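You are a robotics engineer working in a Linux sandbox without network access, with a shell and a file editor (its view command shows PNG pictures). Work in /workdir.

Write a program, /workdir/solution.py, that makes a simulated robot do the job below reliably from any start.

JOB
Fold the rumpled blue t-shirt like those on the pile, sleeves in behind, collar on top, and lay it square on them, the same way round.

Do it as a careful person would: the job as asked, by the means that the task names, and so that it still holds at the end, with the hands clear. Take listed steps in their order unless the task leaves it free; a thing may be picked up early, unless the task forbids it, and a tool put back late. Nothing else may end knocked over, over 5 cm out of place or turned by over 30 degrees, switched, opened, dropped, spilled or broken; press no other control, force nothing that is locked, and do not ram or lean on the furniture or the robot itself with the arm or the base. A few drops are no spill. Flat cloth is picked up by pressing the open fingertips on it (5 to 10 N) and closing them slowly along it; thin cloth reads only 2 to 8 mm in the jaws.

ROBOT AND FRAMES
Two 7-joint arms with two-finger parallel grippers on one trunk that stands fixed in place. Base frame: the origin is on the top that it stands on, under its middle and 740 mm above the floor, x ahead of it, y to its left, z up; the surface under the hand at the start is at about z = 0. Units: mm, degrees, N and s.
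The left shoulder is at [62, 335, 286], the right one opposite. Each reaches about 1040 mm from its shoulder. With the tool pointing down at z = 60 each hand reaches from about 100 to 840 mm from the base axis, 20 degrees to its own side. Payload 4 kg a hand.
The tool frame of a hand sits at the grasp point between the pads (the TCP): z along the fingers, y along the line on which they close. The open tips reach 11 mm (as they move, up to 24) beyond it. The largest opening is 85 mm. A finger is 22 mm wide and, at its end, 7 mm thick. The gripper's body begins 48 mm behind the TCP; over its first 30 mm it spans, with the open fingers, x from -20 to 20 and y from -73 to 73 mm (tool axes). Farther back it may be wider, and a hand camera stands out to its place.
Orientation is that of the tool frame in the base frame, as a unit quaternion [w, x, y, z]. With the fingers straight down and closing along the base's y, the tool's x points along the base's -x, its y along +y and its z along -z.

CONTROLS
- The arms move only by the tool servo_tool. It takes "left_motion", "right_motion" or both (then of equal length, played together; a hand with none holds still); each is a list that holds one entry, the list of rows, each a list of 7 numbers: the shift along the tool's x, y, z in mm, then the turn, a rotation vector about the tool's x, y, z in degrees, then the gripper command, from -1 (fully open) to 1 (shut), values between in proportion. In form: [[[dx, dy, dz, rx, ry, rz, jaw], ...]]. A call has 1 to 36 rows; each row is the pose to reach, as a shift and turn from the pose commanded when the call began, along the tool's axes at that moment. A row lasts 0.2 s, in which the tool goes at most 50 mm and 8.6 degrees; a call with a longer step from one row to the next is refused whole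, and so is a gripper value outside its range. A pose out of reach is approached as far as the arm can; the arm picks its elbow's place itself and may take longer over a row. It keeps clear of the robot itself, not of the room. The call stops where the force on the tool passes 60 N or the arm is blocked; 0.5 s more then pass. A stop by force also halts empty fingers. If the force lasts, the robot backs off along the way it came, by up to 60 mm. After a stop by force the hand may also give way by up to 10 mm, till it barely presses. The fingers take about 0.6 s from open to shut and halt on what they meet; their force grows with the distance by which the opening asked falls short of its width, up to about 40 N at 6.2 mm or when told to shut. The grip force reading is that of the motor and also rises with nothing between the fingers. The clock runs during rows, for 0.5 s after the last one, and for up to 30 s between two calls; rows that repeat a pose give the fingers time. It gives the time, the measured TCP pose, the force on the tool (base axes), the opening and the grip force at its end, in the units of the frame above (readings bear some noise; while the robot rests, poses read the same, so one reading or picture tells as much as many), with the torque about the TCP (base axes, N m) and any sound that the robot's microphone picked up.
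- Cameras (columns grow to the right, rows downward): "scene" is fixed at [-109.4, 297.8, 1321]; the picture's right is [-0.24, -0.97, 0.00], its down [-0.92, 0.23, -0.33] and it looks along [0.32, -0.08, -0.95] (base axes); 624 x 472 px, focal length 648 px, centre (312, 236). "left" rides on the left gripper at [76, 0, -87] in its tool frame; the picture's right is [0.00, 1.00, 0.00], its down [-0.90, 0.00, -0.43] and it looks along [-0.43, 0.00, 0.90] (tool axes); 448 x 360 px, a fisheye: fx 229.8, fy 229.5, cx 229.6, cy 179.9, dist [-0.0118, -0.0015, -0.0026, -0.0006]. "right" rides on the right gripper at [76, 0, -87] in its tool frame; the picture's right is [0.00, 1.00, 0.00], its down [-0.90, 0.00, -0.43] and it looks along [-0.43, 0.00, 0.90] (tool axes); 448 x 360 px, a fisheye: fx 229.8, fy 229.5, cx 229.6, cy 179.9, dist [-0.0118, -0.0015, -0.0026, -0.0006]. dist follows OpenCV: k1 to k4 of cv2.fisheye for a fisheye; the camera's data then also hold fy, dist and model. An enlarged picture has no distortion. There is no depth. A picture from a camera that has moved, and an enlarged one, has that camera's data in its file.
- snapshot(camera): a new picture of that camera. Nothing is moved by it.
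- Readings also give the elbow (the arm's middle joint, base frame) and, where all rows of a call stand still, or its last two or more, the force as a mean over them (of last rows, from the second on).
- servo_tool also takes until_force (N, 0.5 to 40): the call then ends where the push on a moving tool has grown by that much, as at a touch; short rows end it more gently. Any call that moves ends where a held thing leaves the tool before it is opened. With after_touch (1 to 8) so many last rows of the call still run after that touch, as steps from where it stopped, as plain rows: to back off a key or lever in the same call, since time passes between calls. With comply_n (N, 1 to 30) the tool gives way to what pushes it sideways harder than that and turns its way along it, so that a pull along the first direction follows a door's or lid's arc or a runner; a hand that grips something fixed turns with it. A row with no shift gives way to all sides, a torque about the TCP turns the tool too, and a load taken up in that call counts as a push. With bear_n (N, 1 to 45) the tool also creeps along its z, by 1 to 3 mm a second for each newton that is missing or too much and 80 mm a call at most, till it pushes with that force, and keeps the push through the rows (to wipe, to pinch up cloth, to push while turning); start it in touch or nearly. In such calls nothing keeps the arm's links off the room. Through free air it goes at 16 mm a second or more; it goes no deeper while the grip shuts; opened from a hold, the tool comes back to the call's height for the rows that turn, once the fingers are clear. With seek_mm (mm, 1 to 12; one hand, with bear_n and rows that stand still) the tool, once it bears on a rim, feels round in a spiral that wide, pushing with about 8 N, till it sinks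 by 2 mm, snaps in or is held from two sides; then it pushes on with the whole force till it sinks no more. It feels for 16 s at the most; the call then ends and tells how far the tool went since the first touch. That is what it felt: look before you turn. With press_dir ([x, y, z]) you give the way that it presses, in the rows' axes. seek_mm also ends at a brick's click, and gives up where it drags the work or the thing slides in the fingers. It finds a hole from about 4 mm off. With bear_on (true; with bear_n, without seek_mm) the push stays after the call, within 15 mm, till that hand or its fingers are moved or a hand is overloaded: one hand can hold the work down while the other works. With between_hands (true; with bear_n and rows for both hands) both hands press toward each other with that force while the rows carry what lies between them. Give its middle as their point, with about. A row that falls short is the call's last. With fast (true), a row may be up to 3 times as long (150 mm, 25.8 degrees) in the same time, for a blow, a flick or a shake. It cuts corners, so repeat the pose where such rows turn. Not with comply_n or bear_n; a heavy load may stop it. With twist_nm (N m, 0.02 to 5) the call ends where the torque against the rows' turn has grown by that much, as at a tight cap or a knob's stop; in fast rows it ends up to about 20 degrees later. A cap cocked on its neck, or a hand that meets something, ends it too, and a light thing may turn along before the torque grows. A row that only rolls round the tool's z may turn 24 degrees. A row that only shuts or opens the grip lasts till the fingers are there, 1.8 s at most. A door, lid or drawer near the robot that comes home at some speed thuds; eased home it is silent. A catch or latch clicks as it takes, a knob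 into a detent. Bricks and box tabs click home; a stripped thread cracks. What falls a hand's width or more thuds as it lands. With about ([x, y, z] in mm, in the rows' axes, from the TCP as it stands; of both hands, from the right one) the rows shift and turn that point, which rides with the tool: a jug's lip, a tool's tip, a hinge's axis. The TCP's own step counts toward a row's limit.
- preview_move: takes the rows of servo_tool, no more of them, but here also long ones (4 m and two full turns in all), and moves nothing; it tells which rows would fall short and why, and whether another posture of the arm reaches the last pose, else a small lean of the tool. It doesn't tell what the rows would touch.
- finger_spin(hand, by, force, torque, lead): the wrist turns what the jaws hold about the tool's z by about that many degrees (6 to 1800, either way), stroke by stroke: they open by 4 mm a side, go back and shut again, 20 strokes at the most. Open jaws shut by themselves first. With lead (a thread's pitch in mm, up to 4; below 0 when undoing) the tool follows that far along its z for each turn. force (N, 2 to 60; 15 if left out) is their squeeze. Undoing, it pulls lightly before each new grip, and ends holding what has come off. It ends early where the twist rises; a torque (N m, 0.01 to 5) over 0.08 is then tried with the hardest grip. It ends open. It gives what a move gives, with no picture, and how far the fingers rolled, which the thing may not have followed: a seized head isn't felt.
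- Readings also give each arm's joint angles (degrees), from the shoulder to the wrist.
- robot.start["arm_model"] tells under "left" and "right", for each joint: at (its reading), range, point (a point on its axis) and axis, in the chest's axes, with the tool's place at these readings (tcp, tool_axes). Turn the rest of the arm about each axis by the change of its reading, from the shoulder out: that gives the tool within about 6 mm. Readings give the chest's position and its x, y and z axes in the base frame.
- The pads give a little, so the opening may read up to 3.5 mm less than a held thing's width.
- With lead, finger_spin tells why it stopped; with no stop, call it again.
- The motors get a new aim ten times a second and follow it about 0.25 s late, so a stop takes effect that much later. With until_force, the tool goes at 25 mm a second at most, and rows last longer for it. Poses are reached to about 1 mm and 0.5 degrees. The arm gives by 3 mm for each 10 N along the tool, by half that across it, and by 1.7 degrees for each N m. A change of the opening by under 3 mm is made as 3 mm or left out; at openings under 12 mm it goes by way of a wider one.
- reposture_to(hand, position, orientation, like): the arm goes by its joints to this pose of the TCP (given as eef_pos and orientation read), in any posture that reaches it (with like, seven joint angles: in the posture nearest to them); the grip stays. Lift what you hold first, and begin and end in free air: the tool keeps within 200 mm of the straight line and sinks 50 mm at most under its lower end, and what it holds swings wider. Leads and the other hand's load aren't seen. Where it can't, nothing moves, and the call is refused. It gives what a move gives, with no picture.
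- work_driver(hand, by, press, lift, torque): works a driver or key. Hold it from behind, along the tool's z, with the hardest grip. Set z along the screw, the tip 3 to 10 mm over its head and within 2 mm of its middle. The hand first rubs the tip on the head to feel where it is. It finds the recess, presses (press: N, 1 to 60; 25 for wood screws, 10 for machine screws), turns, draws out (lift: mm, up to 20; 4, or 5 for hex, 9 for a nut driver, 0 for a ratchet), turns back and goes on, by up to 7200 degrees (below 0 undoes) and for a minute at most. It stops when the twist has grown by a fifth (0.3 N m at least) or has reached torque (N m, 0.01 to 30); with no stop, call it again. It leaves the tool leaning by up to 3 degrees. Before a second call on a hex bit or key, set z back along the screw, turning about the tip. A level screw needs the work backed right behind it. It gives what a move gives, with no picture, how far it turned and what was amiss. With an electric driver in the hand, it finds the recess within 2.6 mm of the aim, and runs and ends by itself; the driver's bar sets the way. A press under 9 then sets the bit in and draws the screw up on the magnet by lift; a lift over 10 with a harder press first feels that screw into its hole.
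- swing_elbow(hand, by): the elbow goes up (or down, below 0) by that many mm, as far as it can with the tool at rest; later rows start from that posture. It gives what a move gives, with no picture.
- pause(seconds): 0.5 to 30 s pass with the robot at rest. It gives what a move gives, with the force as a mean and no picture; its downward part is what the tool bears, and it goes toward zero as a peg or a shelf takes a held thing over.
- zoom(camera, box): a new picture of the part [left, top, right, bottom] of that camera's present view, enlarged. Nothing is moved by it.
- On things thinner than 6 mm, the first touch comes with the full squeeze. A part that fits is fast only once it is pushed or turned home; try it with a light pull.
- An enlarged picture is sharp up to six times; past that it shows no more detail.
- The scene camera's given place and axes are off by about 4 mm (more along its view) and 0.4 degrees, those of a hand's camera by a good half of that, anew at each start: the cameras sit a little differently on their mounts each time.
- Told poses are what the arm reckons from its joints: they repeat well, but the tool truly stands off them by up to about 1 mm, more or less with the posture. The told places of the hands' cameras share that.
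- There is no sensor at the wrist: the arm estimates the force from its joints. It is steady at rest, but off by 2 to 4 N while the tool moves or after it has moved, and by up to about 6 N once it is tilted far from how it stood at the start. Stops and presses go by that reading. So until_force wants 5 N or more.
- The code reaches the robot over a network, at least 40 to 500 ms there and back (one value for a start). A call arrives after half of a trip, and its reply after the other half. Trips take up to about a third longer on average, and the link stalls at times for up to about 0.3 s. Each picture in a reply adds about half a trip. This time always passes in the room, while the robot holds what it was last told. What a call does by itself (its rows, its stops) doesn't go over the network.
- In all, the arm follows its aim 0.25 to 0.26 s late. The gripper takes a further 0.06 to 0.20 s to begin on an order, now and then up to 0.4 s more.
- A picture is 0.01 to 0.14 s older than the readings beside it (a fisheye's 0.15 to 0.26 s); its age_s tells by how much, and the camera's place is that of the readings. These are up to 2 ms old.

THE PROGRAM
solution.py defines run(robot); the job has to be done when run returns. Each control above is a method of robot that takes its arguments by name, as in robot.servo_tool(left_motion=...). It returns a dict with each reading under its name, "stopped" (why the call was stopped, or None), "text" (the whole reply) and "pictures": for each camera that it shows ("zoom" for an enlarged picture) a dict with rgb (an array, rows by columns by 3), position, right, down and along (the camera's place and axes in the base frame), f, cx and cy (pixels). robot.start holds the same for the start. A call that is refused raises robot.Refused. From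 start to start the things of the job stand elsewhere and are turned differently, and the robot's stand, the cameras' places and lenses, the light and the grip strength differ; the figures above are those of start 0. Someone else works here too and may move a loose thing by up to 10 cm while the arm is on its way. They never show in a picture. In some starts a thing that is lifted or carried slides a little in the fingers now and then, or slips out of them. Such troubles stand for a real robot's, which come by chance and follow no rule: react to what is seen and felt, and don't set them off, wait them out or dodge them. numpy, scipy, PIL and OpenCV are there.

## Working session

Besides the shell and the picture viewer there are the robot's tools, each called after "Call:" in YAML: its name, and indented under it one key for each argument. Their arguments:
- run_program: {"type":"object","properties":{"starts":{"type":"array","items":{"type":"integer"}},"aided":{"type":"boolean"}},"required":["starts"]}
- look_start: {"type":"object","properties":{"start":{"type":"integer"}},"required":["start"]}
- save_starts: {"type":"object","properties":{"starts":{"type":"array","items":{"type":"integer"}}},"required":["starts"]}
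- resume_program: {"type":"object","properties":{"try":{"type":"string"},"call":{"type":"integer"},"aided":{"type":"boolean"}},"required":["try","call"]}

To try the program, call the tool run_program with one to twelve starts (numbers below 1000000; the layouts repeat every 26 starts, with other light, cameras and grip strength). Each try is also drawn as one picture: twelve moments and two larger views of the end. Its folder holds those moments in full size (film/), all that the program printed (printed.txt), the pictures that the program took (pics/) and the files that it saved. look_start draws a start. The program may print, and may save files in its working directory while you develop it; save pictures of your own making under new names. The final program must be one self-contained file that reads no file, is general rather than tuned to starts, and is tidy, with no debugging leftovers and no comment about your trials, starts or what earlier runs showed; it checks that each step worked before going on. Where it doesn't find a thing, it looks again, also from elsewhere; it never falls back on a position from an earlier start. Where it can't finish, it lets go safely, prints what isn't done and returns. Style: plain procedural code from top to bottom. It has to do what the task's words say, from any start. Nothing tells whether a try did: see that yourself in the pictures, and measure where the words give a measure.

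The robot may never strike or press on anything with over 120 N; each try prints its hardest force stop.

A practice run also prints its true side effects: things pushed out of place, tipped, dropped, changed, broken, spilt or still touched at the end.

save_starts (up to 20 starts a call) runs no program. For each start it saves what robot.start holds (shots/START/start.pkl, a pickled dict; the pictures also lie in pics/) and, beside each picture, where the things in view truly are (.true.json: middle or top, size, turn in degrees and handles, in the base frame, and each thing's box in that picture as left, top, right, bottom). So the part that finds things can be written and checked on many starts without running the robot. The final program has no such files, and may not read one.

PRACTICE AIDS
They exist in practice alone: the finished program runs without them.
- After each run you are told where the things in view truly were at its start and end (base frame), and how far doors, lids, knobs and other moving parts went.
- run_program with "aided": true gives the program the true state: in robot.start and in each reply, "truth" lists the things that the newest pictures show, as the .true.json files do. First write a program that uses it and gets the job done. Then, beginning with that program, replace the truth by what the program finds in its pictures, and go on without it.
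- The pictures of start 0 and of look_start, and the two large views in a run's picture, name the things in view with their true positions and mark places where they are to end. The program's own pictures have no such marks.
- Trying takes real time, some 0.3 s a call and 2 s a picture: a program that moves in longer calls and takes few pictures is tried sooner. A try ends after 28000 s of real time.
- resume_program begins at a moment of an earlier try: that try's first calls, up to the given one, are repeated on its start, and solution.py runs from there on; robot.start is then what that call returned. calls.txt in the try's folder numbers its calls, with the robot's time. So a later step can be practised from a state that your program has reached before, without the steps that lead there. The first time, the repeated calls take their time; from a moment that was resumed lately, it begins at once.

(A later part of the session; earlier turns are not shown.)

```bash
cd /workdir; cat src/5_job.py
```

```text
# ------------------------------------------------------------------ the steps of the job

def survey():
    """Find the table, the pile and roughly the shirt."""
    for hand in HANDS:
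        straighten(hand)
    views = []
    for out, radius in ((30, 380), (-15, 380), (75, 380), (160, 330)):
        if out > 90 and "pile" in world:
            break
        goals = {hand: aim(rig["base"][hand] + radius * turn(out * OUTWARD[hand]), LOOK_Z, out * OUTWARD[hand], OPEN, 0j) for hand in HANDS}
        move(leg(goals, 100), leg({}, rows=2))
        views += [plan_view(photo(hand), 0) for hand in HANDS]
        if out < 75:
            continue
        world["table"] = find_table(views)
        world["on_table"] = inside(world["table"], PLAN) > 0
        log("table", fr(world["table"][0]), world["table"][1:])  #dev
        cloth = np.any([view["cloth"] for view in views], axis=0) & world["on_table"]
        printed = np.any([opened(view["print"], 3) for view in views], axis=0) & world["on_table"]
        for centre in patches(printed) + (patches(opened(cloth, 21)) if out > 90 else []):
            if "pile" not in world:
                locate_pile(centre)
    if "pile" not in world:
        raise RuntimeError("I can't find the pile")
    loose = opened(cloth & (inside(pile_box(), PLAN) < -40), 21)
    if not loose.any():
        raise RuntimeError("I can't find the shirt")
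    return PLAN[loose]


def locate_pile(centre):
    for _ in range(2):
        frame = find_pile(view_of(centre + 230 * turn(np.arange(0, 360, 45)), PILE_Z - 5), centre)
        if frame:
            world["pile"] = frame
            if abs(pile_box()[0][0] - centre) < 60:
                return
            centre = pile_box()[0][0]


def ring(points, margin=30):
    """A few points round a set of points."""
    ways = turn(np.arange(0, 360, 30))
    return points[np.argmax((points / ways[:, None]).real, axis=1)] + margin * ways


def see_shirt(points, first=()):
    """A view of the loose shirt, which is expected at points."""
    for _ in range(3):
        view = find_shirt(view_of(ring(points), first=first))
        first = ()
        if view["pile_moved"]:
            log("PILE MOVED")  #dev
            locate_pile(pile_box()[0][0])
            view = find_shirt(view)
        if not view["shirt"].any():
            points = PLAN[world["on_table"] & (PLAN.real > 50) & (room(PLAN) > 100)]
            continue
        cut = ndimage.binary_dilation(view["shirt"]) & ~view["seen"] & (inside(world["table"], PLAN) > 0)
        if cut.sum() * CELL < 200 or find_print(view, view["shirt"]) or find_yoke(view)[0]:
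            break
        points = np.r_[PLAN[view["shirt"]], PLAN[cut] + 0.3 * (PLAN[cut] - PLAN[view["shirt"]].mean())]
    return view


def take_up(view, toward=0j):
    """Take hold of a shirt that lies anyhow, by its top or by a corner that points toward.

    Tells the hand, and how high it has to go for the shirt to hang free.
    """
    points = PLAN[view["shirt"]]
    centre = points.mean()
    if len(points) * CELL ** 2 < 95000 and abs(points - centre).max() < 230 and not world.get("flat_heap"):
        eye = complex(*view["eye"][:2])
        centre = eye + 0.9 * (centre - eye)
        hand = min(HANDS, key=lambda h: strain(h, centre, 190) + 15 * (h == world["sleeve_hand"]))
        log("heap", hand, ri(centre))  #dev
        move(leg({hand: aim(centre, 240, heading(hand, centre), OPEN, 0j), OTHER[hand]: rest(OTHER[hand])}, 100),
             leg({hand: aim(z=130)}, 60), leg({hand: aim(z=72)}, 25), leg({hand: aim(gap=20)}, rows=2), leg({hand: aim(gap=SHUT)}))
        world["flat_heap"] = True
        check_hold(hand)
        return hand, 520
    depth = depth_in(view["shirt"] | ~view["known"])
    rim = PLAN[view["shirt"] & (depth > 12) & (depth < 16)]
    share = sample(ndimage.uniform_filter((view["shirt"] | ~view["known"]).astype(np.float32), 45), rim)
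    cost = 3 * crowding(rim, 25) + 500 * share - 0.3 * abs(rim - centre) - 0.6 * ((rim - centre) * np.conj(toward)).real
    cost += sum(3 * over(60, abs(rim - point)) for point in world.setdefault("tried", []))
    costs = {hand: cost + 2 * strain(hand, rim, 250, 750) + 80 * (hand != world["sleeve_hand"]) for hand in HANDS}
    hand = min(HANDS, key=lambda h: costs[h].min())
    point = rim[np.argmin(costs[hand])]
    world["tried"] = world["tried"][-2:] + [point]
    log("corner", hand, ri(point))  #dev
    move(leg({OTHER[hand]: rest(OTHER[hand])}, 100))
    pinch({hand: point}, {hand: any_closing(hand, point, 1j * (point - centre))})
    return hand, 790


def trail(holder, top, first=()):
    """Hang the shirt from one hand and lay its lowest part on the table.

    Tells the tip of that tail, the way in which it was drawn, and the length that hung.
    """
    taker, run, sink = OTHER[holder], V.get("run", 430), 310

    def cost(frame):
        total = sum(crowding(place(frame, s), 120) for s in (30, 110, 190)) + crowding(place(frame, 300), 60) + crowding(place(frame, run), 20) / 2
        total = total + 3 * sum(strain(taker, place(frame, s), 300, 690) for s in (20, 190))
        total = total + 3 * sum(strain(holder, place(frame, s), 250, 720) for s in (0, run / 2, run))
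        total = total + 3 * clash({taker: place(frame, 190), holder: place(frame, run)})
        return total + 0.1 * abs(place(frame, run) - rig["base"][holder]) + 0.1 * abs(frame[0] - rig["base"][taker]) + 0.03 * abs(frame[0] - spot(holder))

    frame, worst = best_frame(cost)
    log("trail", holder, fr(frame), "cost %.0f" % worst)  #dev
    rig["busy"] = place(frame, np.array([0, run / 2, run]))
    _, stand = look(place(frame, mesh([-70, 260], [-110, 110])), hands=[taker])
    start = frame[0]
    legs = [*first, leg({holder: aim(z=max(rig["state"][holder][2], 200))}, 60),
            leg({holder: aim(start, min(top + 80, 800), heading(holder, start), lean=0j), taker: stand}, 80), leg({}, rows=2)]
    for _ in range(3):
        move(*legs, *[leg({holder: aim(place(frame, share * run), top - share * sink)}, 55) for share in (0, 0.25, 0.5, 0.75, 1)])
        check_hold(holder)
        points = local(frame, PLAN[find_shirt(plan_view(photo(taker)))["shirt"]])
        points = points[(abs(points.imag) < 200) & (points.real > -200)]
        landing = np.min(points.real, initial=run)
        length = top - landing * sink / run
        log("tail top %.0f landing %.0f" % (top, landing))  #dev
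        if landing < -50 and top < 700:
            top = min(top + 250, 790)
        elif landing > 220:
            top = max(length + 50 if landing < 330 else top - 230, sink + 90)
        else:
            tip = points[np.argmin(points.real)]
            return place(frame, points[abs(points - tip) < 32].mean()), frame[1], length
        legs = [leg({holder: aim(start, min(top + 60, 800))}, 80), leg({}, rows=2)]
    raise RuntimeError("no tail of the shirt shows on the table")


def swing(points, goals):
    """How far the line between the hands turns when they go from points to goals."""
    return near(bearing(goals["left"] - goals["right"]), 90) - near(bearing(points["left"] - points["right"]), 90)


def pair_goals(points, z):
    """Goals for two hands joined by cloth; they turn with the line between them, and stay above the pile."""
    by = swing({hand: spot(hand) for hand in HANDS}, points)
    lowest = {hand: (PILE_Z + 10) * (inside(pile_box(), points[hand]) > -25) for hand in HANDS}
    return {hand: aim(points[hand], max(z, lowest[hand]), rig["state"][hand][3] + by, lean=0j) for hand in HANDS}


def spin_to(points, goals):
    """How far each wrist turns when a pair of hands goes from points to goals."""
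    return {hand: swing(points, goals) - heading(hand, goals[hand]) + heading(hand, points[hand]) for hand in HANDS}


def tauten(grips, most):
    """Draw the hands apart till the cloth between them pulls. Tells the grips, as far apart as they then are."""
    line = spot("left") - spot("right")
    if most:  #dev
      move(leg({hand: aim(spot(hand) + OUTWARD[hand] * line / abs(line) * most / 2) for hand in HANDS}, 5, paired=True), until_force=6)
    check_hold(*HANDS)
    middle, span = sum(grips.values()) / 2, abs(spot("left") - spot("right")) - 5 * (most > 0)
    log("taut %.0f from %.0f, grips %.0f" % (span, abs(line), abs(grips["left"] - grips["right"])))  #dev
    return {hand: middle + (grip - middle) / abs(grip - middle) * span / 2 for hand, grip in grips.items()}


def lift(shift, z):
    """Raise what both hands have pinched, toward the bulk of the cloth."""
    move(leg(both(z=60), 35), leg({hand: aim(spot(hand) + shift, z) for hand in HANDS}, 60, paired=True))
    check_hold(*HANDS)


def carry(goals, z, step=45):
    """Take the hanging shirt to goals and let it come to rest."""
    move(leg(pair_goals(goals, z), step, paired=True), leg({}, rows=3))
    check_hold(*HANDS)
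    photo("scene")  #dev


def laying(frame, grips, path, step=45):
    """Legs that take the grips through a path of (offset in the frame, z), let go and rise."""
    legs = [leg(pair_goals(placed(frame, grips, offset), z), step, paired=True) for offset, z in path]
    return [*legs, leg(both(gap=V.get("loose", 36)), rows=2), leg(both(z=path[-1][1] + 50), 25), leg(both(z=200), 50)]


def plan_spread(half, sleeve_hand):
    """Where to lay a shirt that hangs by a sleeve and a hem corner, so that its shoulders can be taken.

    Tells the cost, the frame of the held line at the end, and each hand's side in it.
    """
    neck_line = np.array([-110 + 344j, -239 + 280j, -330 + 166j, -363 + 24j])
    shoulders = np.array([-150 + 310j, -345 + 75j])

    def cost(frame, side):
        grips = apart(side * half)
        total = 3 * sum(pair_cost(placed(frame, grips, s), 220, 820) for s in (-SPREAD_RUN, -SPREAD_RUN / 2, 0))
        total = total + sum(over(0, inside(world["table"], point)) for point in placed(frame, grips).values())
        total = total + sum(2 * over(limit, inside(world["table"], place(frame, point)))
                            for point, limit in ((0, 100), (-200j, 0), (200j, 0), (-SPREAD_RUN, -50), (-400 - 200j, -50), (-400 + 200j, -50)))
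        total = total + swept_cost(frame, -SPREAD_RUN, 0, half, 85) + 120 * over(frame[1].real)
        for hand in HANDS:
            shape = (lambda p: p) if side * OUTWARD[hand] > 0 else np.conj
            bad = sum(crowding(place(frame, point), 45) for point in shape(neck_line))
            bad = bad + 2 * either_way(*(place(frame, point) for point in shape(shoulders)), 280, 720)
            total = total + (1.0 if hand == sleeve_hand else 0.25) * np.minimum(bad, 250 + 0.1 * bad)
        return total

    (frame, worst), side = min(((best_frame(lambda f: cost(f, side)), side) for side in (1, -1)), key=lambda option: option[0][1])
    return worst, frame, side


def spread(hang, sleeve_hand):
    """Draw the shirt taut between the hands and lay it down."""
    worst, frame, side = plan_spread(hang / 2 - 20, sleeve_hand)
    log("spread", sleeve_hand, fr(frame), side, "cost %.0f" % worst)  #dev
    slack, wider = (placed(frame, apart(side * span / 2), 170 - SPREAD_RUN) for span in (hang - 170, hang - 110))
    low = min(HANDS, key=lambda hand: rig["state"][hand][2])
    move(leg({low: aim(z=150)}, 60), leg({hand: aim(point, 560, heading(hand, point), lean=0j) for hand, point in slack.items()}, 70, paired=True),
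         leg({hand: aim(point) for hand, point in wider.items()}, 30, paired=True))
    check_hold(*HANDS)
    grips = tauten(apart(side), 190)
    photo("scene")  #dev
    world["trailing"] = -frame[1]
    return ("spread", place(frame, mesh([-430, -50], [grip.imag for grip in grips.values()])),
            laying(frame, grips, ((-SPREAD_RUN, 510), (5 - SPREAD_RUN, 470), (-SPREAD_RUN / 2, 255), (0, 40))))


def shake_out(holder, top):
    """Pass the lowest point from hand to hand till two far corners are held, and lay the shirt out."""
    first = ()
    for _ in range(5):
        tip, way, length = trail(holder, top, first)
        taker = OTHER[holder]
        log("tip", ri(tip), "hang %.0f" % length)  #dev
        try:
            pinch({taker: tip}, {taker: any_closing(taker, tip, 1j * way)})
        except RuntimeError:
            first = letting_go([taker])
            continue
        if length > 640 and holds(holder):
            return spread(length, holder)
        first = [leg({holder: aim(gap=OPEN), taker: aim(z=70)}, rows=3),
                 leg({holder: aim(spot(holder) + 30 * way, max(rig["state"][holder][2] + 60, 330)), taker: aim(z=200)}, 70)]
        holder, top = taker, 790
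    raise RuntimeError("the shirt doesn't hang out")


def shoulder_grips(frame, edges, up):
    """Where each hand takes a shoulder, on the table and in the frame of the shirt face up, and the cost of reaching there.

    The farther out the shoulders are taken, the flatter the shirt hangs; but the edge has to lie straight up to there.
    """
    pattern = top_edge(np.arange(NECK_HALF, SLEEVE_HALF, 1.0))
    pattern = np.interp(CELL * np.arange(edges.shape[1]), np.cumsum(abs(np.diff(pattern, prepend=pattern[0]))), pattern)
    at = np.flatnonzero((pattern.imag > 110) & (pattern.imag < V.get("lateral", WIDE_GRIP) + 2))[::-3]
    bend = over(np.maximum.accumulate(abs(pattern - pattern[0]) - abs(edges - edges[:, :1]), axis=1)[:, at + 4], 4)
    on_table, in_frame = edges[:, at] - 13 * frame[1], pattern[at] - 13
    single = crowding(on_table, 15) + 4 * bend - 0.5 * in_frame.imag
    options = []
    for hands in (HANDS, HANDS[::-1]):
        reach = pair_cost(dict(zip(hands, (on_table[0][:, None], on_table[1]))), 230, 770)
        cost = reach + single[0][:, None] + single[1]
        i, j = np.unravel_index(np.argmin(cost), cost.shape)
        grips = dict(zip(hands, (in_frame[i].conj(), in_frame[j]) if up else (in_frame[i], in_frame[j].conj())))
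        options.append((cost[i, j] + 0.25 * world["flat"][np.sign(grips["left"].imag)], dict(zip(hands, (on_table[0, i], on_table[1, j]))),
                        grips, reach[i, j] + crowding(on_table[[0, 1], [i, j]], 15).sum()))
    return min(options, key=lambda option: option[0])[1:]


def plan_flat(grips):
    """Where to lay the shirt flat from these grips, so that its chest shows and its waist can be taken."""
    def cost(frame):
        total = 2 * sum(pair_cost(placed(frame, grips, s), 220, 810) for s in (-FLAT_RUN, -FLAT_RUN / 2, 0))
        waists = {side: placed(frame, apart(side * WIDE_GRIP), -WAIST_LINE) for side in (1, -1)}
        total = total + np.minimum(*(3 * pair_cost(waists[side], 285, 705) + 0.5 * world["doubled"][side] for side in (1, -1)))
        total = total + 2 * sum(crowding(point, 45) for point in waists[1].values())
        total = total + sum(crowding(place(frame, p), 30) for p in mesh([-130, -240], [-110, 110]))
        total = total + 0.5 * sum(crowding(place(frame, p), 15) for p in (73j, -73j, *mesh([-300, -430], [-SHIRT_HALF, 0, SHIRT_HALF])))
        total = total + sum(over(-90, inside(world["table"], place(frame, p))) for p in mesh([-60, -FLAT_RUN - 50], [-200, 200]))
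        total = total + pile_cost(frame, -SHIRT_LENGTH, -40, SHIRT_HALF, 10)
        return total + swept_cost(frame, 40 - SHIRT_LENGTH, -40, SHIRT_HALF, 60) + 0.2 * swept_cost(frame, -290, -150, SLEEVE_HALF, 50)

    return best_frame(cost)


def lay_flat(view, frame, points, grips):
    """Hang the shirt by its shoulders and lay it flat, face up."""
    middle, gap = sum(points.values()) / 2, 44
    closings = {hand: any_closing(hand, point, frame[1]) for hand, point in points.items()}
    shifts = {hand: closings[hand] * ((middle - point) / abs(middle - point) / closings[hand]).real * gap / 2 for hand, point in points.items()}
    grips = {hand: point - 1j * np.sign(point.imag) * (3 + abs(shifts[hand])) for hand, point in grips.items()}
    goal, worst = plan_flat(grips)
    log("lay flat", fr(frame), "up" if face_up(view, frame) else "down", ri(list(points.values())), ri(list(grips.values())), "to", fr(goal), "cost %.0f" % worst)  #dev
    run = max(run for run in range(FLAT_RUN, 681, 20) if run == FLAT_RUN or (
        pair_cost(placed(goal, grips, -run), 220, 810) + swept_cost(goal, -run - 50, -FLAT_RUN - 50, SHIRT_HALF, 60) < 20
        and inside(world["table"], place(goal, -run - 50 + np.array([-200j, 200j]))).min() > -70))
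    pinch(points, closings, spin=spin_to(points, placed(goal, grips)), gap=gap, shifts=shifts)
    lift(0.6 * (PLAN[view["shirt"]].mean() - middle), 450)
    grips = tauten(grips, 70 + over(abs(grips["left"] - grips["right"]), abs(points["left"] - points["right"])))
    carry(placed(goal, grips, -run), 690, 60)
    log("run", run)  #dev
    world["expect"] = goal  #dev
    return ("flat", place(goal, mesh([10, -450], [-250, 250])),
            laying(goal, grips, ((-run, 40 + 0.85 * run), (-run / 2, 40 + 0.42 * run), (0, 35))))


def side_grips(side, collar_hand, length=FOLD_LENGTH):
    """The two places on a side fold by which the doubled shirt is carried; the one at the collar takes the hem too."""
    hem = 2 * length - SHIRT_LENGTH + 6
    return {collar_hand: 1j * side * NEAR_LINE - max(hem, 55) - V.get("hemgrip", 22), OTHER[collar_hand]: 1j * side * NEAR_LINE + 22 - length}


def side_options(frame):
    """For each side fold and each hand at the collar: the cost of carrying from frame to the pile."""
    costs = {}
    for option in [(side, hand) for side in (1, -1) for hand in HANDS]:
        grips = side_grips(*option)
        far = {hand: np.conj(point) for hand, point in grips.items()}
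        start, end = placed(frame, grips), placed(world["pile"], grips)
        costs[option] = (pair_cost(start, 290, 700) + 0.6 * pair_cost(end, 200, 800) + 0.3 * pair_cost(placed(world["pile"], far), 190, 1000)
                         + 0.3 * over(abs(swing(start, end)), 90))
    return costs


def waist_grips(frame, edges, down):
    """Where each hand takes the flat shirt on a line that far below the neck, and the cost of reaching there."""
    across = edges[:, None] - np.arange(SHIRT_HALF - V.get("waist", WIDE_GRIP), 110, 8)
    in_frame = 1j * across * [[1], [-1]]
    on_table = place(frame, in_frame - down)
    options = []
    for hands in (HANDS, HANDS[::-1]):
        reach = pair_cost(dict(zip(hands, (on_table[0][:, None], on_table[1]))), 255, 735) + np.add.outer(*crowding(on_table, 22))
        cost = reach - 0.4 * np.add.outer(*across) + 0.25 * world["doubled"][OUTWARD[hands[0]]]
        best = np.unravel_index(np.argmin(cost), cost.shape)
        options.append((cost[best], dict(zip(hands, on_table[[0, 1], best])), dict(zip(hands, in_frame[[0, 1], best])), reach[best]))
    return min(options, key=lambda option: option[0])[1:]


def plan_doubled(grips, down=WAIST_LINE):
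    """Where to lay the doubled shirt from these grips, so that a side fold, or after a low fold the shoulders, can be taken."""
    def cost(frame):
        total = 2 * sum(pair_cost(placed(frame, grips, s), 220, 810) for s in (70, -130, 25 - down))
        if down == LOW_LINE:
            shoulders = placed(frame, apart(WIDE_GRIP), -90).values()
            total = total + 3 * either_way(*shoulders, 280, 710) + sum(crowding(point, 55) for point in shoulders)
        else:
            total = total + 3 * np.minimum.reduce(list(side_options(frame).values()))
            total = total + sum(crowding(place(frame, p), 45) for p in mesh([-33, -FOLD_LENGTH / 2, -FOLD_LENGTH], [-FOLD_HALF, FOLD_HALF]))
        total = total + sum(crowding(place(frame, p), 25) for p in (73j, -73j)) + 2 * pile_cost(frame, -down - 15, -20, SHIRT_HALF, 20)
        total = total + 0.7 * sum(crowding(place(frame, p), 20) for p in mesh([-90, -230, -FOLD_LENGTH], [-SHIRT_HALF, SHIRT_HALF]))
        total = total + 0.2 * sum(crowding(place(frame, p), 0) for p in mesh([-200], [-SLEEVE_HALF, SLEEVE_HALF]))
        total = total + sum(over(-70, inside(world["table"], place(frame, p))) for p in mesh([100], [-SHIRT_HALF, SHIRT_HALF]))
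        return total + swept_cost(frame, -down - 15, 70, SHIRT_HALF, 60)

    return best_frame(cost)


def fold_length(frame, points, grips, down):
    """Hang the flat shirt by its waist and lay it down doubled, with its hem behind."""
    goal, worst = plan_doubled(grips, down)
    hang = down - NARROW / 2
    log("length fold", fr(frame), down, ri(list(points.values())), ri(list(grips.values())), "to", fr(goal), "cost %.0f" % worst)  #dev
    pinch(points, dict.fromkeys(HANDS, frame[1]), spin=spin_to(points, placed(goal, grips, -hang)))
    lift(0, hang + 70)
    grips = tauten(grips, V.get("taut1", 40))
    carry(placed(goal, grips, 100), hang + 100, 55)
    world["expect"] = goal  #dev
    return ("opened" if down == LOW_LINE else "doubled", place(goal, mesh([20, -FOLD_LENGTH - 20], [-280, 280])),
            laying(goal, grips, ((110, hang + 60), (-hang / 2, hang / 2 - 15), (15 - hang, 25), (-hang, 20))))


def fold_sides(frame, length):
    """Hang the doubled shirt by one side fold and lay it on the pile with both sides behind."""
    locate_pile(pile_box()[0][0])
    costs = side_options(frame)
    side, collar_hand = min(costs, key=costs.get)
    grips = side_grips(side, collar_hand, length)
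    points = placed(frame, grips)
    pile = place(world["pile"], (length - FOLD_LENGTH) / 2 - 5), world["pile"][1]
    gap, inward = V.get("gap2", NARROW), -1j * side
    log("side fold", fr(frame), side, collar_hand, "cost %.0f" % min(costs.values()), ri(list(points.values())), "to", fr(pile), ri(list(placed(pile, grips).values())))  #dev
    pinch(points, dict.fromkeys(HANDS, 1j * frame[1]), spin=spin_to(points, placed(pile, grips, 100 * inward)), gap=gap)
    width, sleeve = NEAR_LINE + V.get("far", FAR_LINE), SLEEVE_HALF - V.get("far", FAR_LINE)
    lift(200 * inward * frame[1], width + sleeve + 40)
    grips = tauten(grips, V.get("taut2", 24))
    carry(placed(pile, grips, (width - sleeve) * inward), PILE_Z + width + sleeve + 25, 40)
    path = ((width - sleeve, width + sleeve - 37), (width, width - 27), (gap / 2 + 15, 40), (gap / 2, 25))
    return "piled", None, laying(pile, grips, [(w * inward, PILE_Z + z) for w, z in path], V.get("step2", 35))


def put_down():
    """Lower whatever is held to a free part of the table and let go. Tells where."""
    free = PLAN[::8, ::8].ravel()
    centre = free[np.argmin(crowding(free, 260) + sum(strain(hand, free, 300, 650) for hand in HANDS))]
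    for hand in sorted(HANDS, key=lambda hand: rig["state"][hand][2]):
        if holds(hand) and not holds(OTHER[hand]):
            move(leg({hand: aim(z=max(rig["state"][hand][2], 500)), OTHER[hand]: aim(z=max(rig["state"][OTHER[hand]][2], 200))}))
            move(leg({OTHER[hand]: rest(OTHER[hand])}, 80), leg({hand: aim(centre, 620, heading(hand, centre), lean=0j)}, 60), leg({hand: aim(z=120)}, 60))
        move(leg({hand: aim(gap=NARROW)}, rows=2), leg({hand: aim(z=max(rig["state"][hand][2], 200))}))
    return centre + mesh([-250, 250], [-250, 250])


def next_step(stage, view):
    """Do what the shirt's look calls for, up to the laying. Tells the new stage, where it will lie, and the legs that lay it."""
    yoke, edges = find_yoke(view)
    chest = find_print(view, view["shirt"])
    expect = world.pop("expect", None)  #dev
    if expect: log("expected", stage, fr(expect), *[f and (ri(local(expect, f[0])), round(bearing(f[1] / expect[1]), 1)) for f in (yoke, chest)])  #dev
    if chest and yoke and abs(chest[0] - yoke[0]) < 15:
        chest = (chest[0] + yoke[0]) / 2, (chest[1] + yoke[1]) / abs(chest[1] + yoke[1])
    if chest and stage == "doubled":
        length, skew = cross_fold(view, chest) or (FOLD_LENGTH, 0)
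        log("lengths %.0f skew %.1f" % (length, skew), ri(side_edges(view, chest, 300)))  #dev
        if abs(length - FOLD_LENGTH) < V.get("tol", 13) and abs(skew) < V.get("skew", 4):
            return fold_sides((chest[0], chest[1] * turn(skew / 2)), length)
    if chest and stage == "flat":
        sides = side_edges(view, chest, WAIST_LINE)
        down = WAIST_LINE if sides.min() > V.get("side", 205) and sides.sum() > V.get("sides", 445) else LOW_LINE
        if time.time() - rig["t0"] > V.get("cap_prep", 1e9): down = WAIST_LINE  #dev
        points, grips, cost = waist_grips(chest, side_edges(view, chest, down), down)
        log("waist", ri(sides), "cost %.0f" % cost)  #dev
        if cost < V.get("reach1", 60):
            cap("l1")  #dev
            return fold_length(chest, points, grips, down)
    if yoke and stage != "doubled":
        points, grips, cost = shoulder_grips(yoke, edges, face_up(view, yoke))
        log("shoulders cost %.0f" % cost)  #dev
        if cost < V.get("reach", 70):
            cap("flat")  #dev
            return lay_flat(view, yoke, points, grips)
    cap("again")  #dev
    return shake_out(*take_up(view, world["trailing"] if stage == "spread" else 0j))


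def take_off_pile():
    """Take hold of the shirt that lies on the pile. Tells the hand, and how high it has to go for the shirt to hang free."""
    centre, way = pile_box()[0]
    hand = min(HANDS, key=lambda h: strain(h, centre) + 15 * (h == world["sleeve_hand"]))
    log("off pile", hand)  #dev
    move(leg({OTHER[hand]: rest(OTHER[hand])}, 100))
    pinch({hand: centre}, {hand: any_closing(hand, centre, way)}, PILE_Z + 12)
    move(leg({hand: aim(z=600)}, 50))
    return hand, 560


def final_look(first):
    points = ring(place(world["pile"], mesh([0, -FOLD_LENGTH], [-FOLD_HALF, FOLD_HALF])), 40)
    hand, goal = look(points, PILE_Z + 15)
    move(*first, leg({hand: goal, OTHER[hand]: rest(OTHER[hand])}, 100), leg({}, rows=1))
    view = plan_view(photo(hand), PILE_Z + 15)
    photo("scene")  #dev
    chest = find_print(view, inside(pile_box(), PLAN) > -40)
    log("final", chest and (ri(local(world["pile"], chest[0])), round(bearing(chest[1] / world["pile"][1]), 1)))  #dev
    stand, out = spot(hand), turn(rig["state"][hand][3])
    for shift in (0, 70j + 40, -70j + 40):
        if shift:
            move(leg({hand: aim(stand + shift * out)}), leg({}, rows=2))
        c, r, _ = pixels(photo(hand), points, PILE_Z + 15)
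        rig["robot"].zoom(camera=hand, box=[max(0, int(c.min())), max(0, int(r.min())), min(447, int(c.max())), min(359, int(r.max()))])
        rig["n"] += 1; log(" ", rig["n"], "zoom", hand)  #dev


def cap(name):  #dev
    if time.time() - rig["t0"] > V.get("cap_" + name, 1e9): raise TimeoutError("CAP")  #dev


def weigh_hands():
    """Which hand had better hold which side in each step, with the pile where it is."""
    world["sleeve_hand"] = min(HANDS, key=lambda hand: plan_spread(350, hand)[0] + 60 * (hand == "right"))
    world["doubled"] = {side: plan_doubled(apart(side * WIDE_GRIP))[1] for side in (1, -1)}
    world["flat"] = {side: plan_flat(apart(side * 205, -80))[1] for side in (1, -1)}
    log("weighed", world["sleeve_hand"], world["doubled"], world["flat"])  #dev


def job():
    stage, points, legs = "rumpled", survey(), ()
    weigh_hands()
    for _ in range(30):
        try:
            if stage == "piled":
                final_look(legs)
                cap("redo")  #dev
                stage, points, legs = shake_out(*take_off_pile())
            view = see_shirt(points, legs)
            photo("scene")  #dev
            if not view["shirt"].any():
                print("Not done: I can't find the shirt.")
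                return
            for hand in HANDS:
                if abs(rig["reading"][hand + "_joint angles"][2]) > 20:
                    straighten(hand)
            stage, points, legs = next_step(stage, view)
        except RuntimeError as trouble:
            log("TROUBLE", trouble)  #dev
            stage, points, legs = "rumpled", put_down(), ()


def run(robot):
    rig.update(robot=robot, reading=robot.start, state={}, sent={}, base={}, dazzled=dict.fromkeys(HANDS, False))
    rig.update(t0=time.time(), n=0); world.clear(); variants(robot)  #dev
    for hand in HANDS:
        base = np.add(robot.start["arm_model"][hand]["point"][0], robot.start["chest position"])
        rig["base"][hand], rig["state"][hand] = complex(*base[:2]), aim(yaw=0, gap=OPEN)
        resync(hand)
    try:
        job()
    except Exception:  #dev
        log(traceback.format_exc()); print("EXC", traceback.format_exc()[-100:])  #dev
```

```bash
cd /workdir; cat tools/mock.py
```

```text
# rough stand-in for the robot: single-layer cloth without self contact, kinematic arms, flat rendering
import sys,os,pickle,json,time,numpy as np,cv2,mujoco
sys.path[:0]=['/workdir/tools','/workdir']
from scipy.spatial.transform import Rotation as Rot
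from cloth import pattern
from kin import Arm
from geo import project
H=('left','right'); LAY=json.load(open('/workdir/tools/layouts.json')); LAY['10']['c']=[290,-180]
for i,p in {0:[[-200,-200],-135],3:[[-195,-205],-140],9:[[-260,-215],-135],14:[[-220,-200],-130],21:[[-200,200],-45],24:[[-200,190],-50],5:[[145,-620],-90],23:[[90,-600],-92]}.items():
    if not LAY[str(i)]['pile']: LAY[str(i)]['pile']=p
if os.path.exists('/workdir/tools/piles.json'):
    for i,p in json.load(open('/workdir/tools/piles.json')).items(): LAY[i]['pile']=p
def seg(a,b,c,d):
    t=np.linspace(0,1,9)[:,None]; return np.linalg.norm((a+t*(b-a))[:,None]-(c+t*(d-c))[None],axis=-1).min()
class Refused(Exception): pass
class Robot:
    Refused=Refused
    def __init__(s,i,young=1.2e4):
        s.start=pickle.load(open(f'/workdir/shots/{i%26}/start.pkl','rb')); s.r=dict(s.start); s.L=L=LAY[str(i%26)]; s.rng=np.random.default_rng(i); s.film=[]; s.warn=[]
        s.P,s.T=pattern(33); n=s.n=len(s.P); pc,py=L['pile']; s.pc=complex(*pc); s.pd=np.exp(1j*np.radians(py+90)); s.tc=complex(*L['c']); s.td=np.exp(1j*np.radians(L['a']))
        q=(s.P[:,0]+1j*(s.P[:,1]-330))*np.exp(2j*np.pi*s.rng.random())+complex(*L['heap'])
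        bodies=''.join(f'<body name="b{k}" pos="{q[k].real/1e3} {q[k].imag/1e3} 0.05"><joint type="slide" axis="1 0 0"/><joint type="slide" axis="0 1 0"/><joint type="slide" axis="0 0 1"/><geom size="0.004" mass="{0.16/n}" contype="0" conaffinity="1" friction="0.6" solref="0.01 1"/></body>' for k in range(n))
        s.m=m=mujoco.MjModel.from_xml_string(f'''<mujoco><size memory="60M"/><option timestep="0.005" solver="CG" iterations="30" tolerance="1e-5" jacobian="sparse"/>
<worldbody><geom type="plane" size="3 3 .1" friction="0.6" conaffinity="0"/><geom type="box" size=".186 .143 .039" pos="{pc[0]/1e3} {pc[1]/1e3} 0" euler="0 0 {py+90}" friction="0.6" conaffinity="0"/>{bodies}</worldbody>
<deformable><flex name="c" dim="2" radius="0.002" body="{' '.join(f'b{k}' for k in range(n))}" vertex="{' '.join(['0']*3*n)}" element="{' '.join(map(str,s.T.ravel()))}"><contact contype="0" conaffinity="0" selfcollide="none" internal="false"/>
<elasticity young="{young}" poisson="0" thickness="0.006" elastic2d="bend"/></flex></deformable><equality><flex flex="c" solref="0.01 1" solimp="0.97 0.99 0.001"/></equality></mujoco>''')
        s.d=mujoco.MjData(m); m.dof_damping[:]=0.16/n*4; s.x0=np.c_[q.real,q.imag,q.real*0+50]; s.pins={h:{} for h in H}; s.layer=np.zeros(n); s.clock=0; s.M0=m.dof_M0.copy()
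        s.arm={h:Arm(s.start,h) for h in H}; s.q={h:np.array(s.start[h+'_joint angles'],float) for h in H}; s.gap={h:85 for h in H}
        s.pose={h:(np.array(s.r[h+'_eef_pos'],float),Rot.from_quat(np.roll(s.r[h+'_orientation'],-1))) for h in H}
        k=int(np.argmin(np.linalg.norm(s.P-[s.rng.normal()*50,330+s.rng.normal()*50],axis=1))); s.pins['left']={k:np.zeros(3)}; s.mass(); hp=np.array(L['heap'],float)
        for z,tt,j in((550,2,0),(550,1,0),(250,1.2,25),(130,.6,25),(20,.6,0)): s.step({'left':np.r_[hp+s.rng.normal(size=2)*j,z]},tt)
        s.pins['left']={}; s.mass(); s.step({},0.6); x=s.X(); s.d.qpos[:]+=np.tile(np.r_[hp-(x[:,:2].max(0)+x[:,:2].min(0))/2,0],n)/1e3; s.heap=True
    def X(s): return s.x0+s.d.qpos.reshape(-1,3)*1e3
    def mass(s):
        s.m.dof_M0[:]=s.M0; s.m.dof_armature[:]=0
        for h in H:
            for k in s.pins[h]: s.m.dof_M0[3*k:3*k+3]=100; s.m.dof_armature[3*k:3*k+3]=100
    def floor(s,p):
        q=(p[...,0]+1j*p[...,1]-s.pc)/s.pd; return 39.*((abs(q.real)<186)&(abs(q.imag)<143))
    def step(s,tips,T):
        N=int(round(T/0.005)); x=s.X(); idx=[];v=[]
        for h,p in tips.items():
            for k,o in s.pins[h].items(): idx.append(k); v.append((p+o-x[k])/1e3/T)
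        if idx: s.frozen=False
        if getattr(s,'frozen',0): return
        if not idx and abs(s.d.qvel).max()<0.01 and s.clock: return
        for j in range(N):
            if idx: s.d.qvel.reshape(-1,3)[idx]=v
            mujoco.mj_step(s.m,s.d)
        s.clock+=1; x=s.X(); h=x[:,2]-s.floor(x); s.layer=np.where(h>14,s.clock+h/50,s.layer)
    def tip(s,h): return s.pose[h][0]+s.pose[h][1].apply([0,0,24])
    def grip(s,h,g):
        if g>1 and s.pins[h]:
            s.pins[h]={}; s.mass()
            if getattr(s,'taut',None) is not None and not any(s.pins.values()) and os.environ.get('IDEAL'):
                a,b=[complex(*s.tip(k)[:2]) for k in H]; mid=(a+b)/2; u=(a-b)/abs(a-b); n=1j*u*np.sign(((s.taut-mid)/(1j*u)).real)
                sg=1 if s.rng.random()<.7 else -1; Q=(s.P[:,0]*(1 if s.rng.random()<.5 else -1)+1j*s.P[:,1]-(-349+189j))/(.784+.621j); z=mid+sg*u*(379-Q.real)+n*(abs(Q.imag)-80)
                x=np.c_[z.real,z.imag,z.real*0]; x[:,2]=s.floor(x)+5; s.d.qpos[:]=((x-s.x0)/1e3).ravel(); s.d.qvel[:]=0; s.layer=s.clock+(Q.imag>0)*1.; s.frozen=True
            if not any(s.pins.values()): s.taut=None
        if g<1<s.gap[h]:
            p=s.tip(h); x=s.X(); e=s.pose[h][1].inv().apply(x-p); dist=np.hypot(e[:,0],e[:,1]*0.7); ok=np.where((dist<27)&(abs(x[:,2]-p[2])<(90 if s.heap else 30)))[0]
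            if len(ok):
                if s.heap: ok=[ok[np.argmax(s.layer[ok])]]; s.heap=False
                pick=[]
                for k in sorted(ok,key=lambda k:dist[k]):
                    if all(np.linalg.norm(s.P[k]-s.P[j])>70 for j in pick): pick.append(k)
                s.pins[h]={k:np.r_[(x[k]-p)[:2],0] for k in pick}; s.mass(); s.say('grip',h,[s.P[k].round().tolist() for k in pick])
        s.gap[h]=g
    def say(s,*a): print('   MOCK',*a,file=open('log.txt','a'))
    def check(s,hs):
        W={}; pts={}
        for h in H:
            if h in hs:
                s.q[h],e=s.arm[h].ik(s.pose[h][0],s.pose[h][1].as_matrix(),s.q[h],it=12,margin=1); W['ik '+h]=(-e*300,-8)
            p,R,P,A=s.arm[h].fk(s.q[h]); pts[h]=[P[1],P[3],P[5],s.tip(h)]
            W['mast '+h]=(min(seg(a,b,np.array([-25,0,0.]),np.array([-25,0,900.])) for a,b in zip(pts[h],pts[h][1:])),85)
        W['arms']=(min(seg(a,b,c,d) for a,b in zip(pts['left'],pts['left'][1:]) for c,d in zip(pts['right'],pts['right'][1:])),130)
        x=s.X(); q=(x[:,0]+1j*x[:,1]-s.tc)/s.td; W['off table']=(-((abs(q.real)>600)|(abs(q.imag)>350)).mean()*100,-25)
        for k,(v,lim) in W.items():
            if v<lim: s.w[k]=min(s.w.get(k,1e9),round(v))
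    def reply(s,dt,stopped=None):
        s.r['t']=round(s.r['t']+dt,1); s.r['stopped']=stopped; s.r['text']=''
        for h in H:
            s.r[h+'_eef_pos']=s.pose[h][0].tolist(); s.r[h+'_orientation']=np.roll(s.pose[h][1].as_quat(),1).tolist(); s.r[h+'_joint angles']=s.q[h].tolist()
            s.r[h+'_opening']=5.0 if s.pins[h] else round(s.gap[h],1)
        return dict(s.r)
    def servo_tool(s,fast=False,bear_n=None,until_force=None,**kw):
        rows={h:np.array(kw[h+'_motion'][0]) for h in H if h+'_motion' in kw}; k=3 if fast else 1; s.w={}; stopped=None
        assert not(fast and bear_n) and len({len(r) for r in rows.values()})==1
        for h,r in rows.items():
            assert 0<len(r)<=36 and np.isfinite(r).all(); a=np.vstack([np.zeros(7),r]); R=Rot.from_rotvec(a[:,3:6],degrees=True)
            if np.linalg.norm(np.diff(a[:,:3],axis=0),axis=1).max()>50*k or np.degrees((R[:-1].inv()*R[1:]).magnitude()).max()>8.6*k: s.say('STEP TOO LONG'); raise Refused('step')
        if bear_n:
            for h in rows: p=s.tip(h); s.pose[h][0][2]+=s.floor(p)+3-p[2]
        p0=dict(s.pose)
        for i in range(len(r)):
            for h in rows: s.pose[h]=(p0[h][0]+p0[h][1].apply(rows[h][i,:3]),p0[h][1]*Rot.from_rotvec(rows[h][i,3:6],degrees=True))
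            s.step({h:s.tip(h) for h in H},0.2)
            for h in rows: s.grip(h,(1-rows[h][i,6])*42.5)
            s.check(rows)
            if all(s.pins.values()):
                x=s.X(); e=max(np.linalg.norm(x[a]-x[b])-np.linalg.norm(s.P[a]-s.P[b]) for a in s.pins['left'] for b in s.pins['right'])
                if e>0 and until_force: stopped='touch'; break
                if e>25: s.w['overstretch']=round(e)
        s.step({h:s.tip(h) for h in H},0.6)
        if until_force and np.linalg.norm(s.tip('left')-s.tip('right'))>570: s.taut=complex(*(s.tip('left')+s.tip('right'))[:2])/2
        if s.w: s.say('WARN',s.w); s.warn.append(s.w)
        return s.reply(0.2*(i+1)+0.8+(1.8 if bear_n else 0),stopped)
    def pause(s,seconds): s.step({h:s.tip(h) for h in H},seconds); return s.reply(seconds)
    def reposture_to(s,hand,position,orientation,like=None):
        s.pose[hand]=(np.array(position),Rot.from_quat(np.roll(orientation,-1))); s.q[hand]=s.arm[hand].ik(position,s.pose[hand][1].as_matrix(),like)[0]; return s.reply(8)
    def render(s,p,shape):
        c,r=np.meshgrid(np.arange(shape[1])-p['cx'],np.arange(shape[0])-p['cy']); rr=np.hypot(c,r)/p['f']+1e-9
        th=rr*(1+0.0135*rr*rr) if 'model' in p else np.arctan(rr); k=np.sin(th)/rr/p['f']
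        D=(c*k)[...,None]*p['right']+(r*k)[...,None]*p['down']+np.cos(th)[...,None]*p['along']
        def hit(z): t=(z-p['position'][2])/np.minimum(D[...,2],-1e-3); return complex(*p['position'][:2])+t*(D[...,0]+1j*D[...,1])
        im=np.full((*shape,3),(110,105,100),np.uint8); g=hit(0); q=(g-s.tc)/s.td; im[(abs(q.real)<600)&(abs(q.imag)<350)]=(200,195,170)
        for b in(0,-70,60+330j,60-330j): im[abs(g-b)<46]=(60,62,70) if abs(b)<100 else (225,225,225)
        for z in(5,20,35):
            q=(hit(z)-s.pc)/s.pd-186; a=abs(q.imag); im[(q.real>-372)&(a<143)&(q.real<-np.where(a<73,25*(1-(a/73)**2),.473*(a-73)))]=(75,100,155) if z>30 else (50,65,110)
        im[(abs(q.real+185)<20)&(a<100)]=(225,220,215); im[(abs(q.real+228)<10)&(a<100)]=(150,125,105)
        x=s.X(); uv=project(p,x); L=s.layer[s.T].mean(1)
        for t in s.T[np.argsort(L)]:
            if abs(uv[t]).max()>1500 or np.ptp(uv[t],axis=0).max()>200: continue
            nrm=np.cross(x[t[1]]-x[t[0]],x[t[2]]-x[t[0]]); up=nrm@(p['position']-x[t[0]])>0; m=s.P[t].mean(0); sh=0.7+0.3*abs(nrm[2])/np.linalg.norm(nrm)
            col=np.array((70,90,140) if up else (60,85,130))*sh
            cv2.fillConvexPoly(im,np.int32(uv[t]*16),col.tolist(),8,4)
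            if up and abs(m[0])<130 and 120<m[1]<250:
                A=cv2.getAffineTransform(np.float32(s.P[t]),np.float32(uv[t]))
                for y0,y1,c in((156,196,(225,220,215)),(201,207,(190,150,100)),(216,230,(150,125,105))):
                    ar,pl=cv2.intersectConvexConvex(np.float32(s.P[t]),np.float32([[-99,y0],[99,y0],[99,y1],[-99,y1]]))
                    if ar>0: cv2.fillConvexPoly(im,np.int32((pl[:,0]@A[:,:2].T+A[:,2])*16),c,8,4)
        return im
    def zoom(s,camera,box): pass
    def snapshot(s,camera):
        if camera=='scene':
            p=dict(position=np.array([200,-100,3000.]),right=np.array([0,-1.,0]),down=np.array([-1.,0,0]),along=np.array([0,0,-1.]),f=600,cx=150,cy=140); im=p['rgb']=s.render(p,(280,300)); im=im[:,:,::-1].copy()
            for h in H: cv2.polylines(im,[np.int32(project(p,np.array([[60,330 if h=='left' else -330,0],s.tip(h)])))],False,(0,0,255) if s.pins[h] else (0,200,0))
            s.film.append(im)
        else:
            x,R=s.pose[camera]; p=dict(s.start['pictures'][camera],position=x+R.apply([76,0,-87]),right=R.apply([0,1,0]),down=R.apply([-.9027,0,-.4302]),along=R.apply([-.4302,0,.9027])); p['rgb']=s.render(p,(360,448))
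        s.reply(0.3); return {'pictures':{camera:p}}
def one(i):
    import importlib,solution; importlib.reload(solution); d=f'/tmp/mock/{i}'; os.makedirs(d,exist_ok=True); os.chdir(d); open('log.txt','w'); t=time.time()
    r=Robot(i); solution.run(r); r.snapshot('scene')
    from mont import mont
    mont(r.film,8,'film.png'); x=r.X(); q=(x[:,0]+1j*x[:,1]-r.pc)/r.pd; W={}
    for w in r.warn:
        for k,v in w.items(): W[k]=min(W.get(k,1e9),v)
    L=open('log.txt').read()
    return f"{i} t={r.r['t']} real={time.time()-t:.0f} along {q.real.min()+186:.0f} {q.real.max()-186:.0f} across {q.imag.min()+143:.0f} {q.imag.max()-143:.0f} spread {L.count('spread')} flat {L.count('lay flat')} L1 {L.count('length fold')} L2 {L.count('side fold')} trouble {L.count('TROUBLE')} {W}"
if __name__=='__main__':
    from multiprocessing import Pool
    with Pool(2) as p:
        for r in p.imap(one,[int(a) for a in sys.argv[1:]]): print(r,flush=True)
```

```bash
cd /workdir; cat tools/kin.py tools/feas.py tools/lanes.py tools/ed.py; cat tools/piles.json; cat /tmp/bn.py
```

```text
import numpy as np, pickle
from scipy.spatial.transform import Rotation as Rot
def rod(a,t):
    K=np.array([[0,-a[2],a[1]],[a[2],0,-a[0]],[-a[1],a[0],0]])
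    return np.eye(3)+np.sin(t)*K+(1-np.cos(t))*K@K
class Arm:
    def __init__(s,start,h):
        m=start['arm_model'][h]; c=np.array(start['chest position'])
        s.at=np.array(m['at']); s.rng=np.array(m['range']); s.pt=np.array(m['point'])+c
        s.ax=np.array(m['axis']); s.ax/=np.linalg.norm(s.ax,axis=1)[:,None]
        s.tcp=np.array(m['tcp'])+c; s.R=Rot.from_matrix(np.array(m['tool_axes']).T).as_matrix()
    def fk(s,q):
        R=np.eye(3);t=np.zeros(3);P=[];A=[]
        for i in range(7):
            P.append(R@s.pt[i]+t);A.append(R@s.ax[i])
            r=rod(s.ax[i],np.radians(q[i]-s.at[i])); t=t+R@(s.pt[i]-r@s.pt[i]); R=R@r
        return R@s.tcp+t,R@s.R,np.array(P),np.array(A)
    def ik(s,p,R,q,it=60,margin=3):
        q=np.array(q,float)
        for k in range(it):
            p0,R0,P,A=s.fk(q)
            e=np.r_[(p-p0)/300,Rot.from_matrix(R@R0.T).as_rotvec()]
            if np.linalg.norm(e)<1e-3: break
            J=np.vstack([np.cross(A,p0-P).T/300,A.T])
            w=np.ones(7)
            for _ in range(2):
                Jw=J*w; dq=w*(Jw.T@np.linalg.solve(Jw@Jw.T+1e-3*np.eye(6),e))
                w=np.where(((q<=s.rng[:,0]+margin+.1)&(dq<0))|((q>=s.rng[:,1]-margin-.1)&(dq>0)),0,w)
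            dq=np.degrees(dq); dq*=min(1,20/np.abs(dq).max())
            q=np.clip(q+dq,s.rng[:,0]+margin,s.rng[:,1]-margin)
        return q,np.linalg.norm(e)
def Rz(a): return Rot.from_euler('z',a,degrees=True).as_matrix()
def tool(yaw=0,tilt=0,roll=0):
    return Rz(yaw)@Rot.from_euler('y',-tilt,degrees=True).as_matrix()@np.diag([1.,-1,-1])@Rz(roll)
# best clearance of key poses, with and without elbow swivel
import numpy as np,json,sys
from scipy.optimize import differential_evolution as de
P=json.load(open('/workdir/tools/piles.json'))
def seg(a,b,c,d):
    t=np.linspace(0,1,9)[:,None,None]; p=a+t*(b-a); e=d-c
    s=np.clip(((p-c)*e).sum(-1)/(e*e).sum(-1),0,1)[...,None]; return np.linalg.norm(c+s*e-p,axis=-1).min(0)
def arm(sg,tip,lx,ly,sw):
    S=np.array([60,330*sg,286.]); l=(lx+1j*ly)*np.pi/180; a=abs(l)+1e-9
    z=np.stack([np.sin(a)*l.real/a,np.sin(a)*l.imag/a,-np.cos(a)],-1); W=tip-334*z
    d=W-S; r=np.linalg.norm(d,axis=-1); u=d/r[:,None]; pen=np.maximum(r-728,0)+np.maximum(255-r,0); r=np.clip(r,255,728)
    c=(421**2-314**2+r*r)/(2*r); h=np.sqrt(421**2-c*c); s=np.cross(u,[0,0,1]); s/=np.linalg.norm(s,axis=-1)[:,None]; up=np.cross(s,u)
    E=S+c[:,None]*u+h[:,None]*(np.cos(np.radians(sw))[:,None]*up+np.sin(np.radians(sw))[:,None]*s)
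    f=(W-E)/np.linalg.norm(W-E,axis=-1)[:,None]; pen+=3*np.maximum(np.degrees(np.arccos(np.clip((f*z).sum(-1),-1,1)))-110,0)
    o=0*W
    return [S*[1,1,0]+o,S+o,E,W,tip-70*z],pen,np.degrees(a)
def ev(x,L,R,side,full=False):
    a,pa,la=arm(1,L,*x[:3]); b,pb,lb=arm(-1,R,*x[3:]); m0,m1=np.array([25,0,0.]),np.array([-290,0,1200.])
    mast=np.minimum.reduce([seg(p,q,m0+0*p,m1+0*p) for A in(a,b) for p,q in zip(A[1:],A[2:])]+[seg(A[3],A[4],m0*0+[45,0,110]+0*A[0],m0*0+[-95,0,110]+0*A[0])-10 for A in(a,b)])-62
    arms=np.minimum.reduce([seg(p,q,r,s) for p,q in zip(a,a[1:]) for r,s in zip(b,b[1:])])-95
    pts=a[1:]+b[:0:-1]; zs=[p[:,0]+1j*p[:,1]-25+.263*p[:,2] for p in pts]; wind=abs(sum(np.angle(q/p) for p,q in zip(zs,zs[1:]+zs[:1])))>3
    low=np.minimum(*[np.minimum(A[3][:,2],A[4][:,2]+20) for A in(a,b)])-110
    cl=np.minimum(np.minimum.reduce([mast-400*(wind!=side),arms,low+30]),40)-pa-pb
    if full: return np.round([mast[0],arms[0],pa[0]+pb[0],la[0],lb[0],x[2][0],x[5][0]]).astype(int).tolist()
    return -np.minimum(cl,40)+0.1*(la+lb)+0.1*(abs(x[2])+abs(x[5]))
def best(L,R,sw,side=False):
    r=de(lambda x:ev(x,L,R,side),[(-95,95),(-95,95),(-sw,sw)]*2,vectorized=True,updating='deferred',popsize=30,maxiter=70,polish=False,seed=0)
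    return ev(r.x[:,None],L,R,side,True)
for i in sys.argv[1:]:
    (x,y),yaw=P[i]; u=np.exp(1j*np.radians(yaw+90)); o=complex(x,y)+182*u
    T=lambda q,z:np.array([(o+u*q).real,(o+u*q).imag,z])
    fs=1 if abs(o+u*(-182+100j))<abs(o+u*(-182-100j)) else -1
    far='L' if y<0 else 'R'
    def show(name,poses,side=False):
        print(i,name)
        for f,n in poses:
            L,R=(f,n) if far=='L' else (n,f)
            print('    ',f.round().astype(int),n.round().astype(int),best(L,R,.1,side),best(L,R,90,side))
    for ch,(af,an) in {'farhand@collar':(-95,-342),'farhand@bottom':(-342,-95)}.items():
        for s,nm in((1,'near=front'),(-1,'near=back')):
            if (ch[-1]=='r')==(i not in('21','24')): show('S1 '+ch+' '+nm,[(T(af+1j*fs*s*w,z),T(an+1j*fs*s*w,z)) for w,z in((0,500),(-175,336),(124,64))])
# writes src/6_dev.py from a dict start -> variant
import pickle,sys
def write(base,lanes):
    T={}
    for i,v in lanes.items():
        p=pickle.load(open(f'/workdir/shots/{i}/start.pkl','rb'))['pictures']['scene']['position']; T[(round(float(p[0])),round(float(p[1])))]=v
    assert len(T)==len(lanes)
    open('/workdir/src/6_dev.py','w').write(f'''

def variants(robot):  #dev
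    V.update({base!r})  #dev
    p = robot.start["pictures"]["scene"]["position"]  #dev
    V.update({T!r}.get((round(float(p[0])), round(float(p[1]))), {{}})); log(V)  #dev
''')
H,M,SEE,P,J=['/workdir/src/'+x for x in('1_head.py','2_move.py','3_see.py','4_plan.py','5_job.py')]
def sub(f,a,b,n=1):
    s=open(f).read(); assert s.count(a)>=1,(f,a); assert n!=1 or s.count(a)==1,(f,a,s.count(a)); open(f,'w').write(s.replace(a,b))
def cut(f,a,b,new):
    s=open(f).read(); i=s.index(a); j=s.index(b,i+1) if b else len(s); open(f,'w').write(s[:i]+new+s[j:])
{"0": [[-219, -219], -141], "3": [[-206, -155], -143], "9": [[-273, -217], -130], "14": [[-213, -174], -125], "21": [[-189, 162], -231], "24": [[-197, 190], -209], "5": [[156, -619], -90], "15": [[249, -608], -87], "23": [[100, -583], -97]}import sys; sys.path[:0]=['/workdir/tools']
from looks import *
ims=[];lab=[]
for r,i in [('011',i) for i in (1,6,20,18,16,2)]+[('010',i) for i in (0,9,5,15,23,24)]:
    setup(i); fs=[s[0] for s in snaps(f'/workdir/runs/{r}_start{i}') if s[1]!='scene'][:6+3*(i==18)]
    acc=np.zeros((640,640,3)); n=np.zeros((640,640,1)); tan=np.zeros((640,640)); 
    for f in fs:
        p=load(f)
        if S.glaring(p): continue
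        c,rr,seen=S.pixels(p,S.PLAN,0); rgb=cv2.remap(p['rgb'],c,rr,1); col=rgb[seen&S.world['on_table']]
        if len(col)<500: col=rgb[seen]
        sp=cv2.threshold(col[:,0].copy(),0,255,cv2.THRESH_OTSU)[0]; ref=np.median(col[col[:,0]>sp],axis=0)
        c,rr,seen=S.pixels(p,S.PLAN,160); rgb=cv2.remap(p['rgb'],c,rr,1)/ref
        acc+=rgb*seen[...,None]; n+=seen[...,None]; tan+=seen*((rgb[...,0]>1.2*rgb[...,2])&(rgb[...,0]>0.55))
    im=np.ascontiguousarray(np.clip(acc/np.maximum(n,1)*190,0,255).astype(np.uint8)[...,::-1])
    outline(im,S.opened(tan>0.5*n[...,0],5),(0,0,255)); line(im,S.place(S.world['table'][0],np.array([600+350j,600-350j,-600-350j,-600+350j])),(0,255,0),True)
    ims.append(im[::-1,::-1].copy()); lab.append(i)
mont(ims,4,'/workdir/view/a.png',0.75,lab)
```

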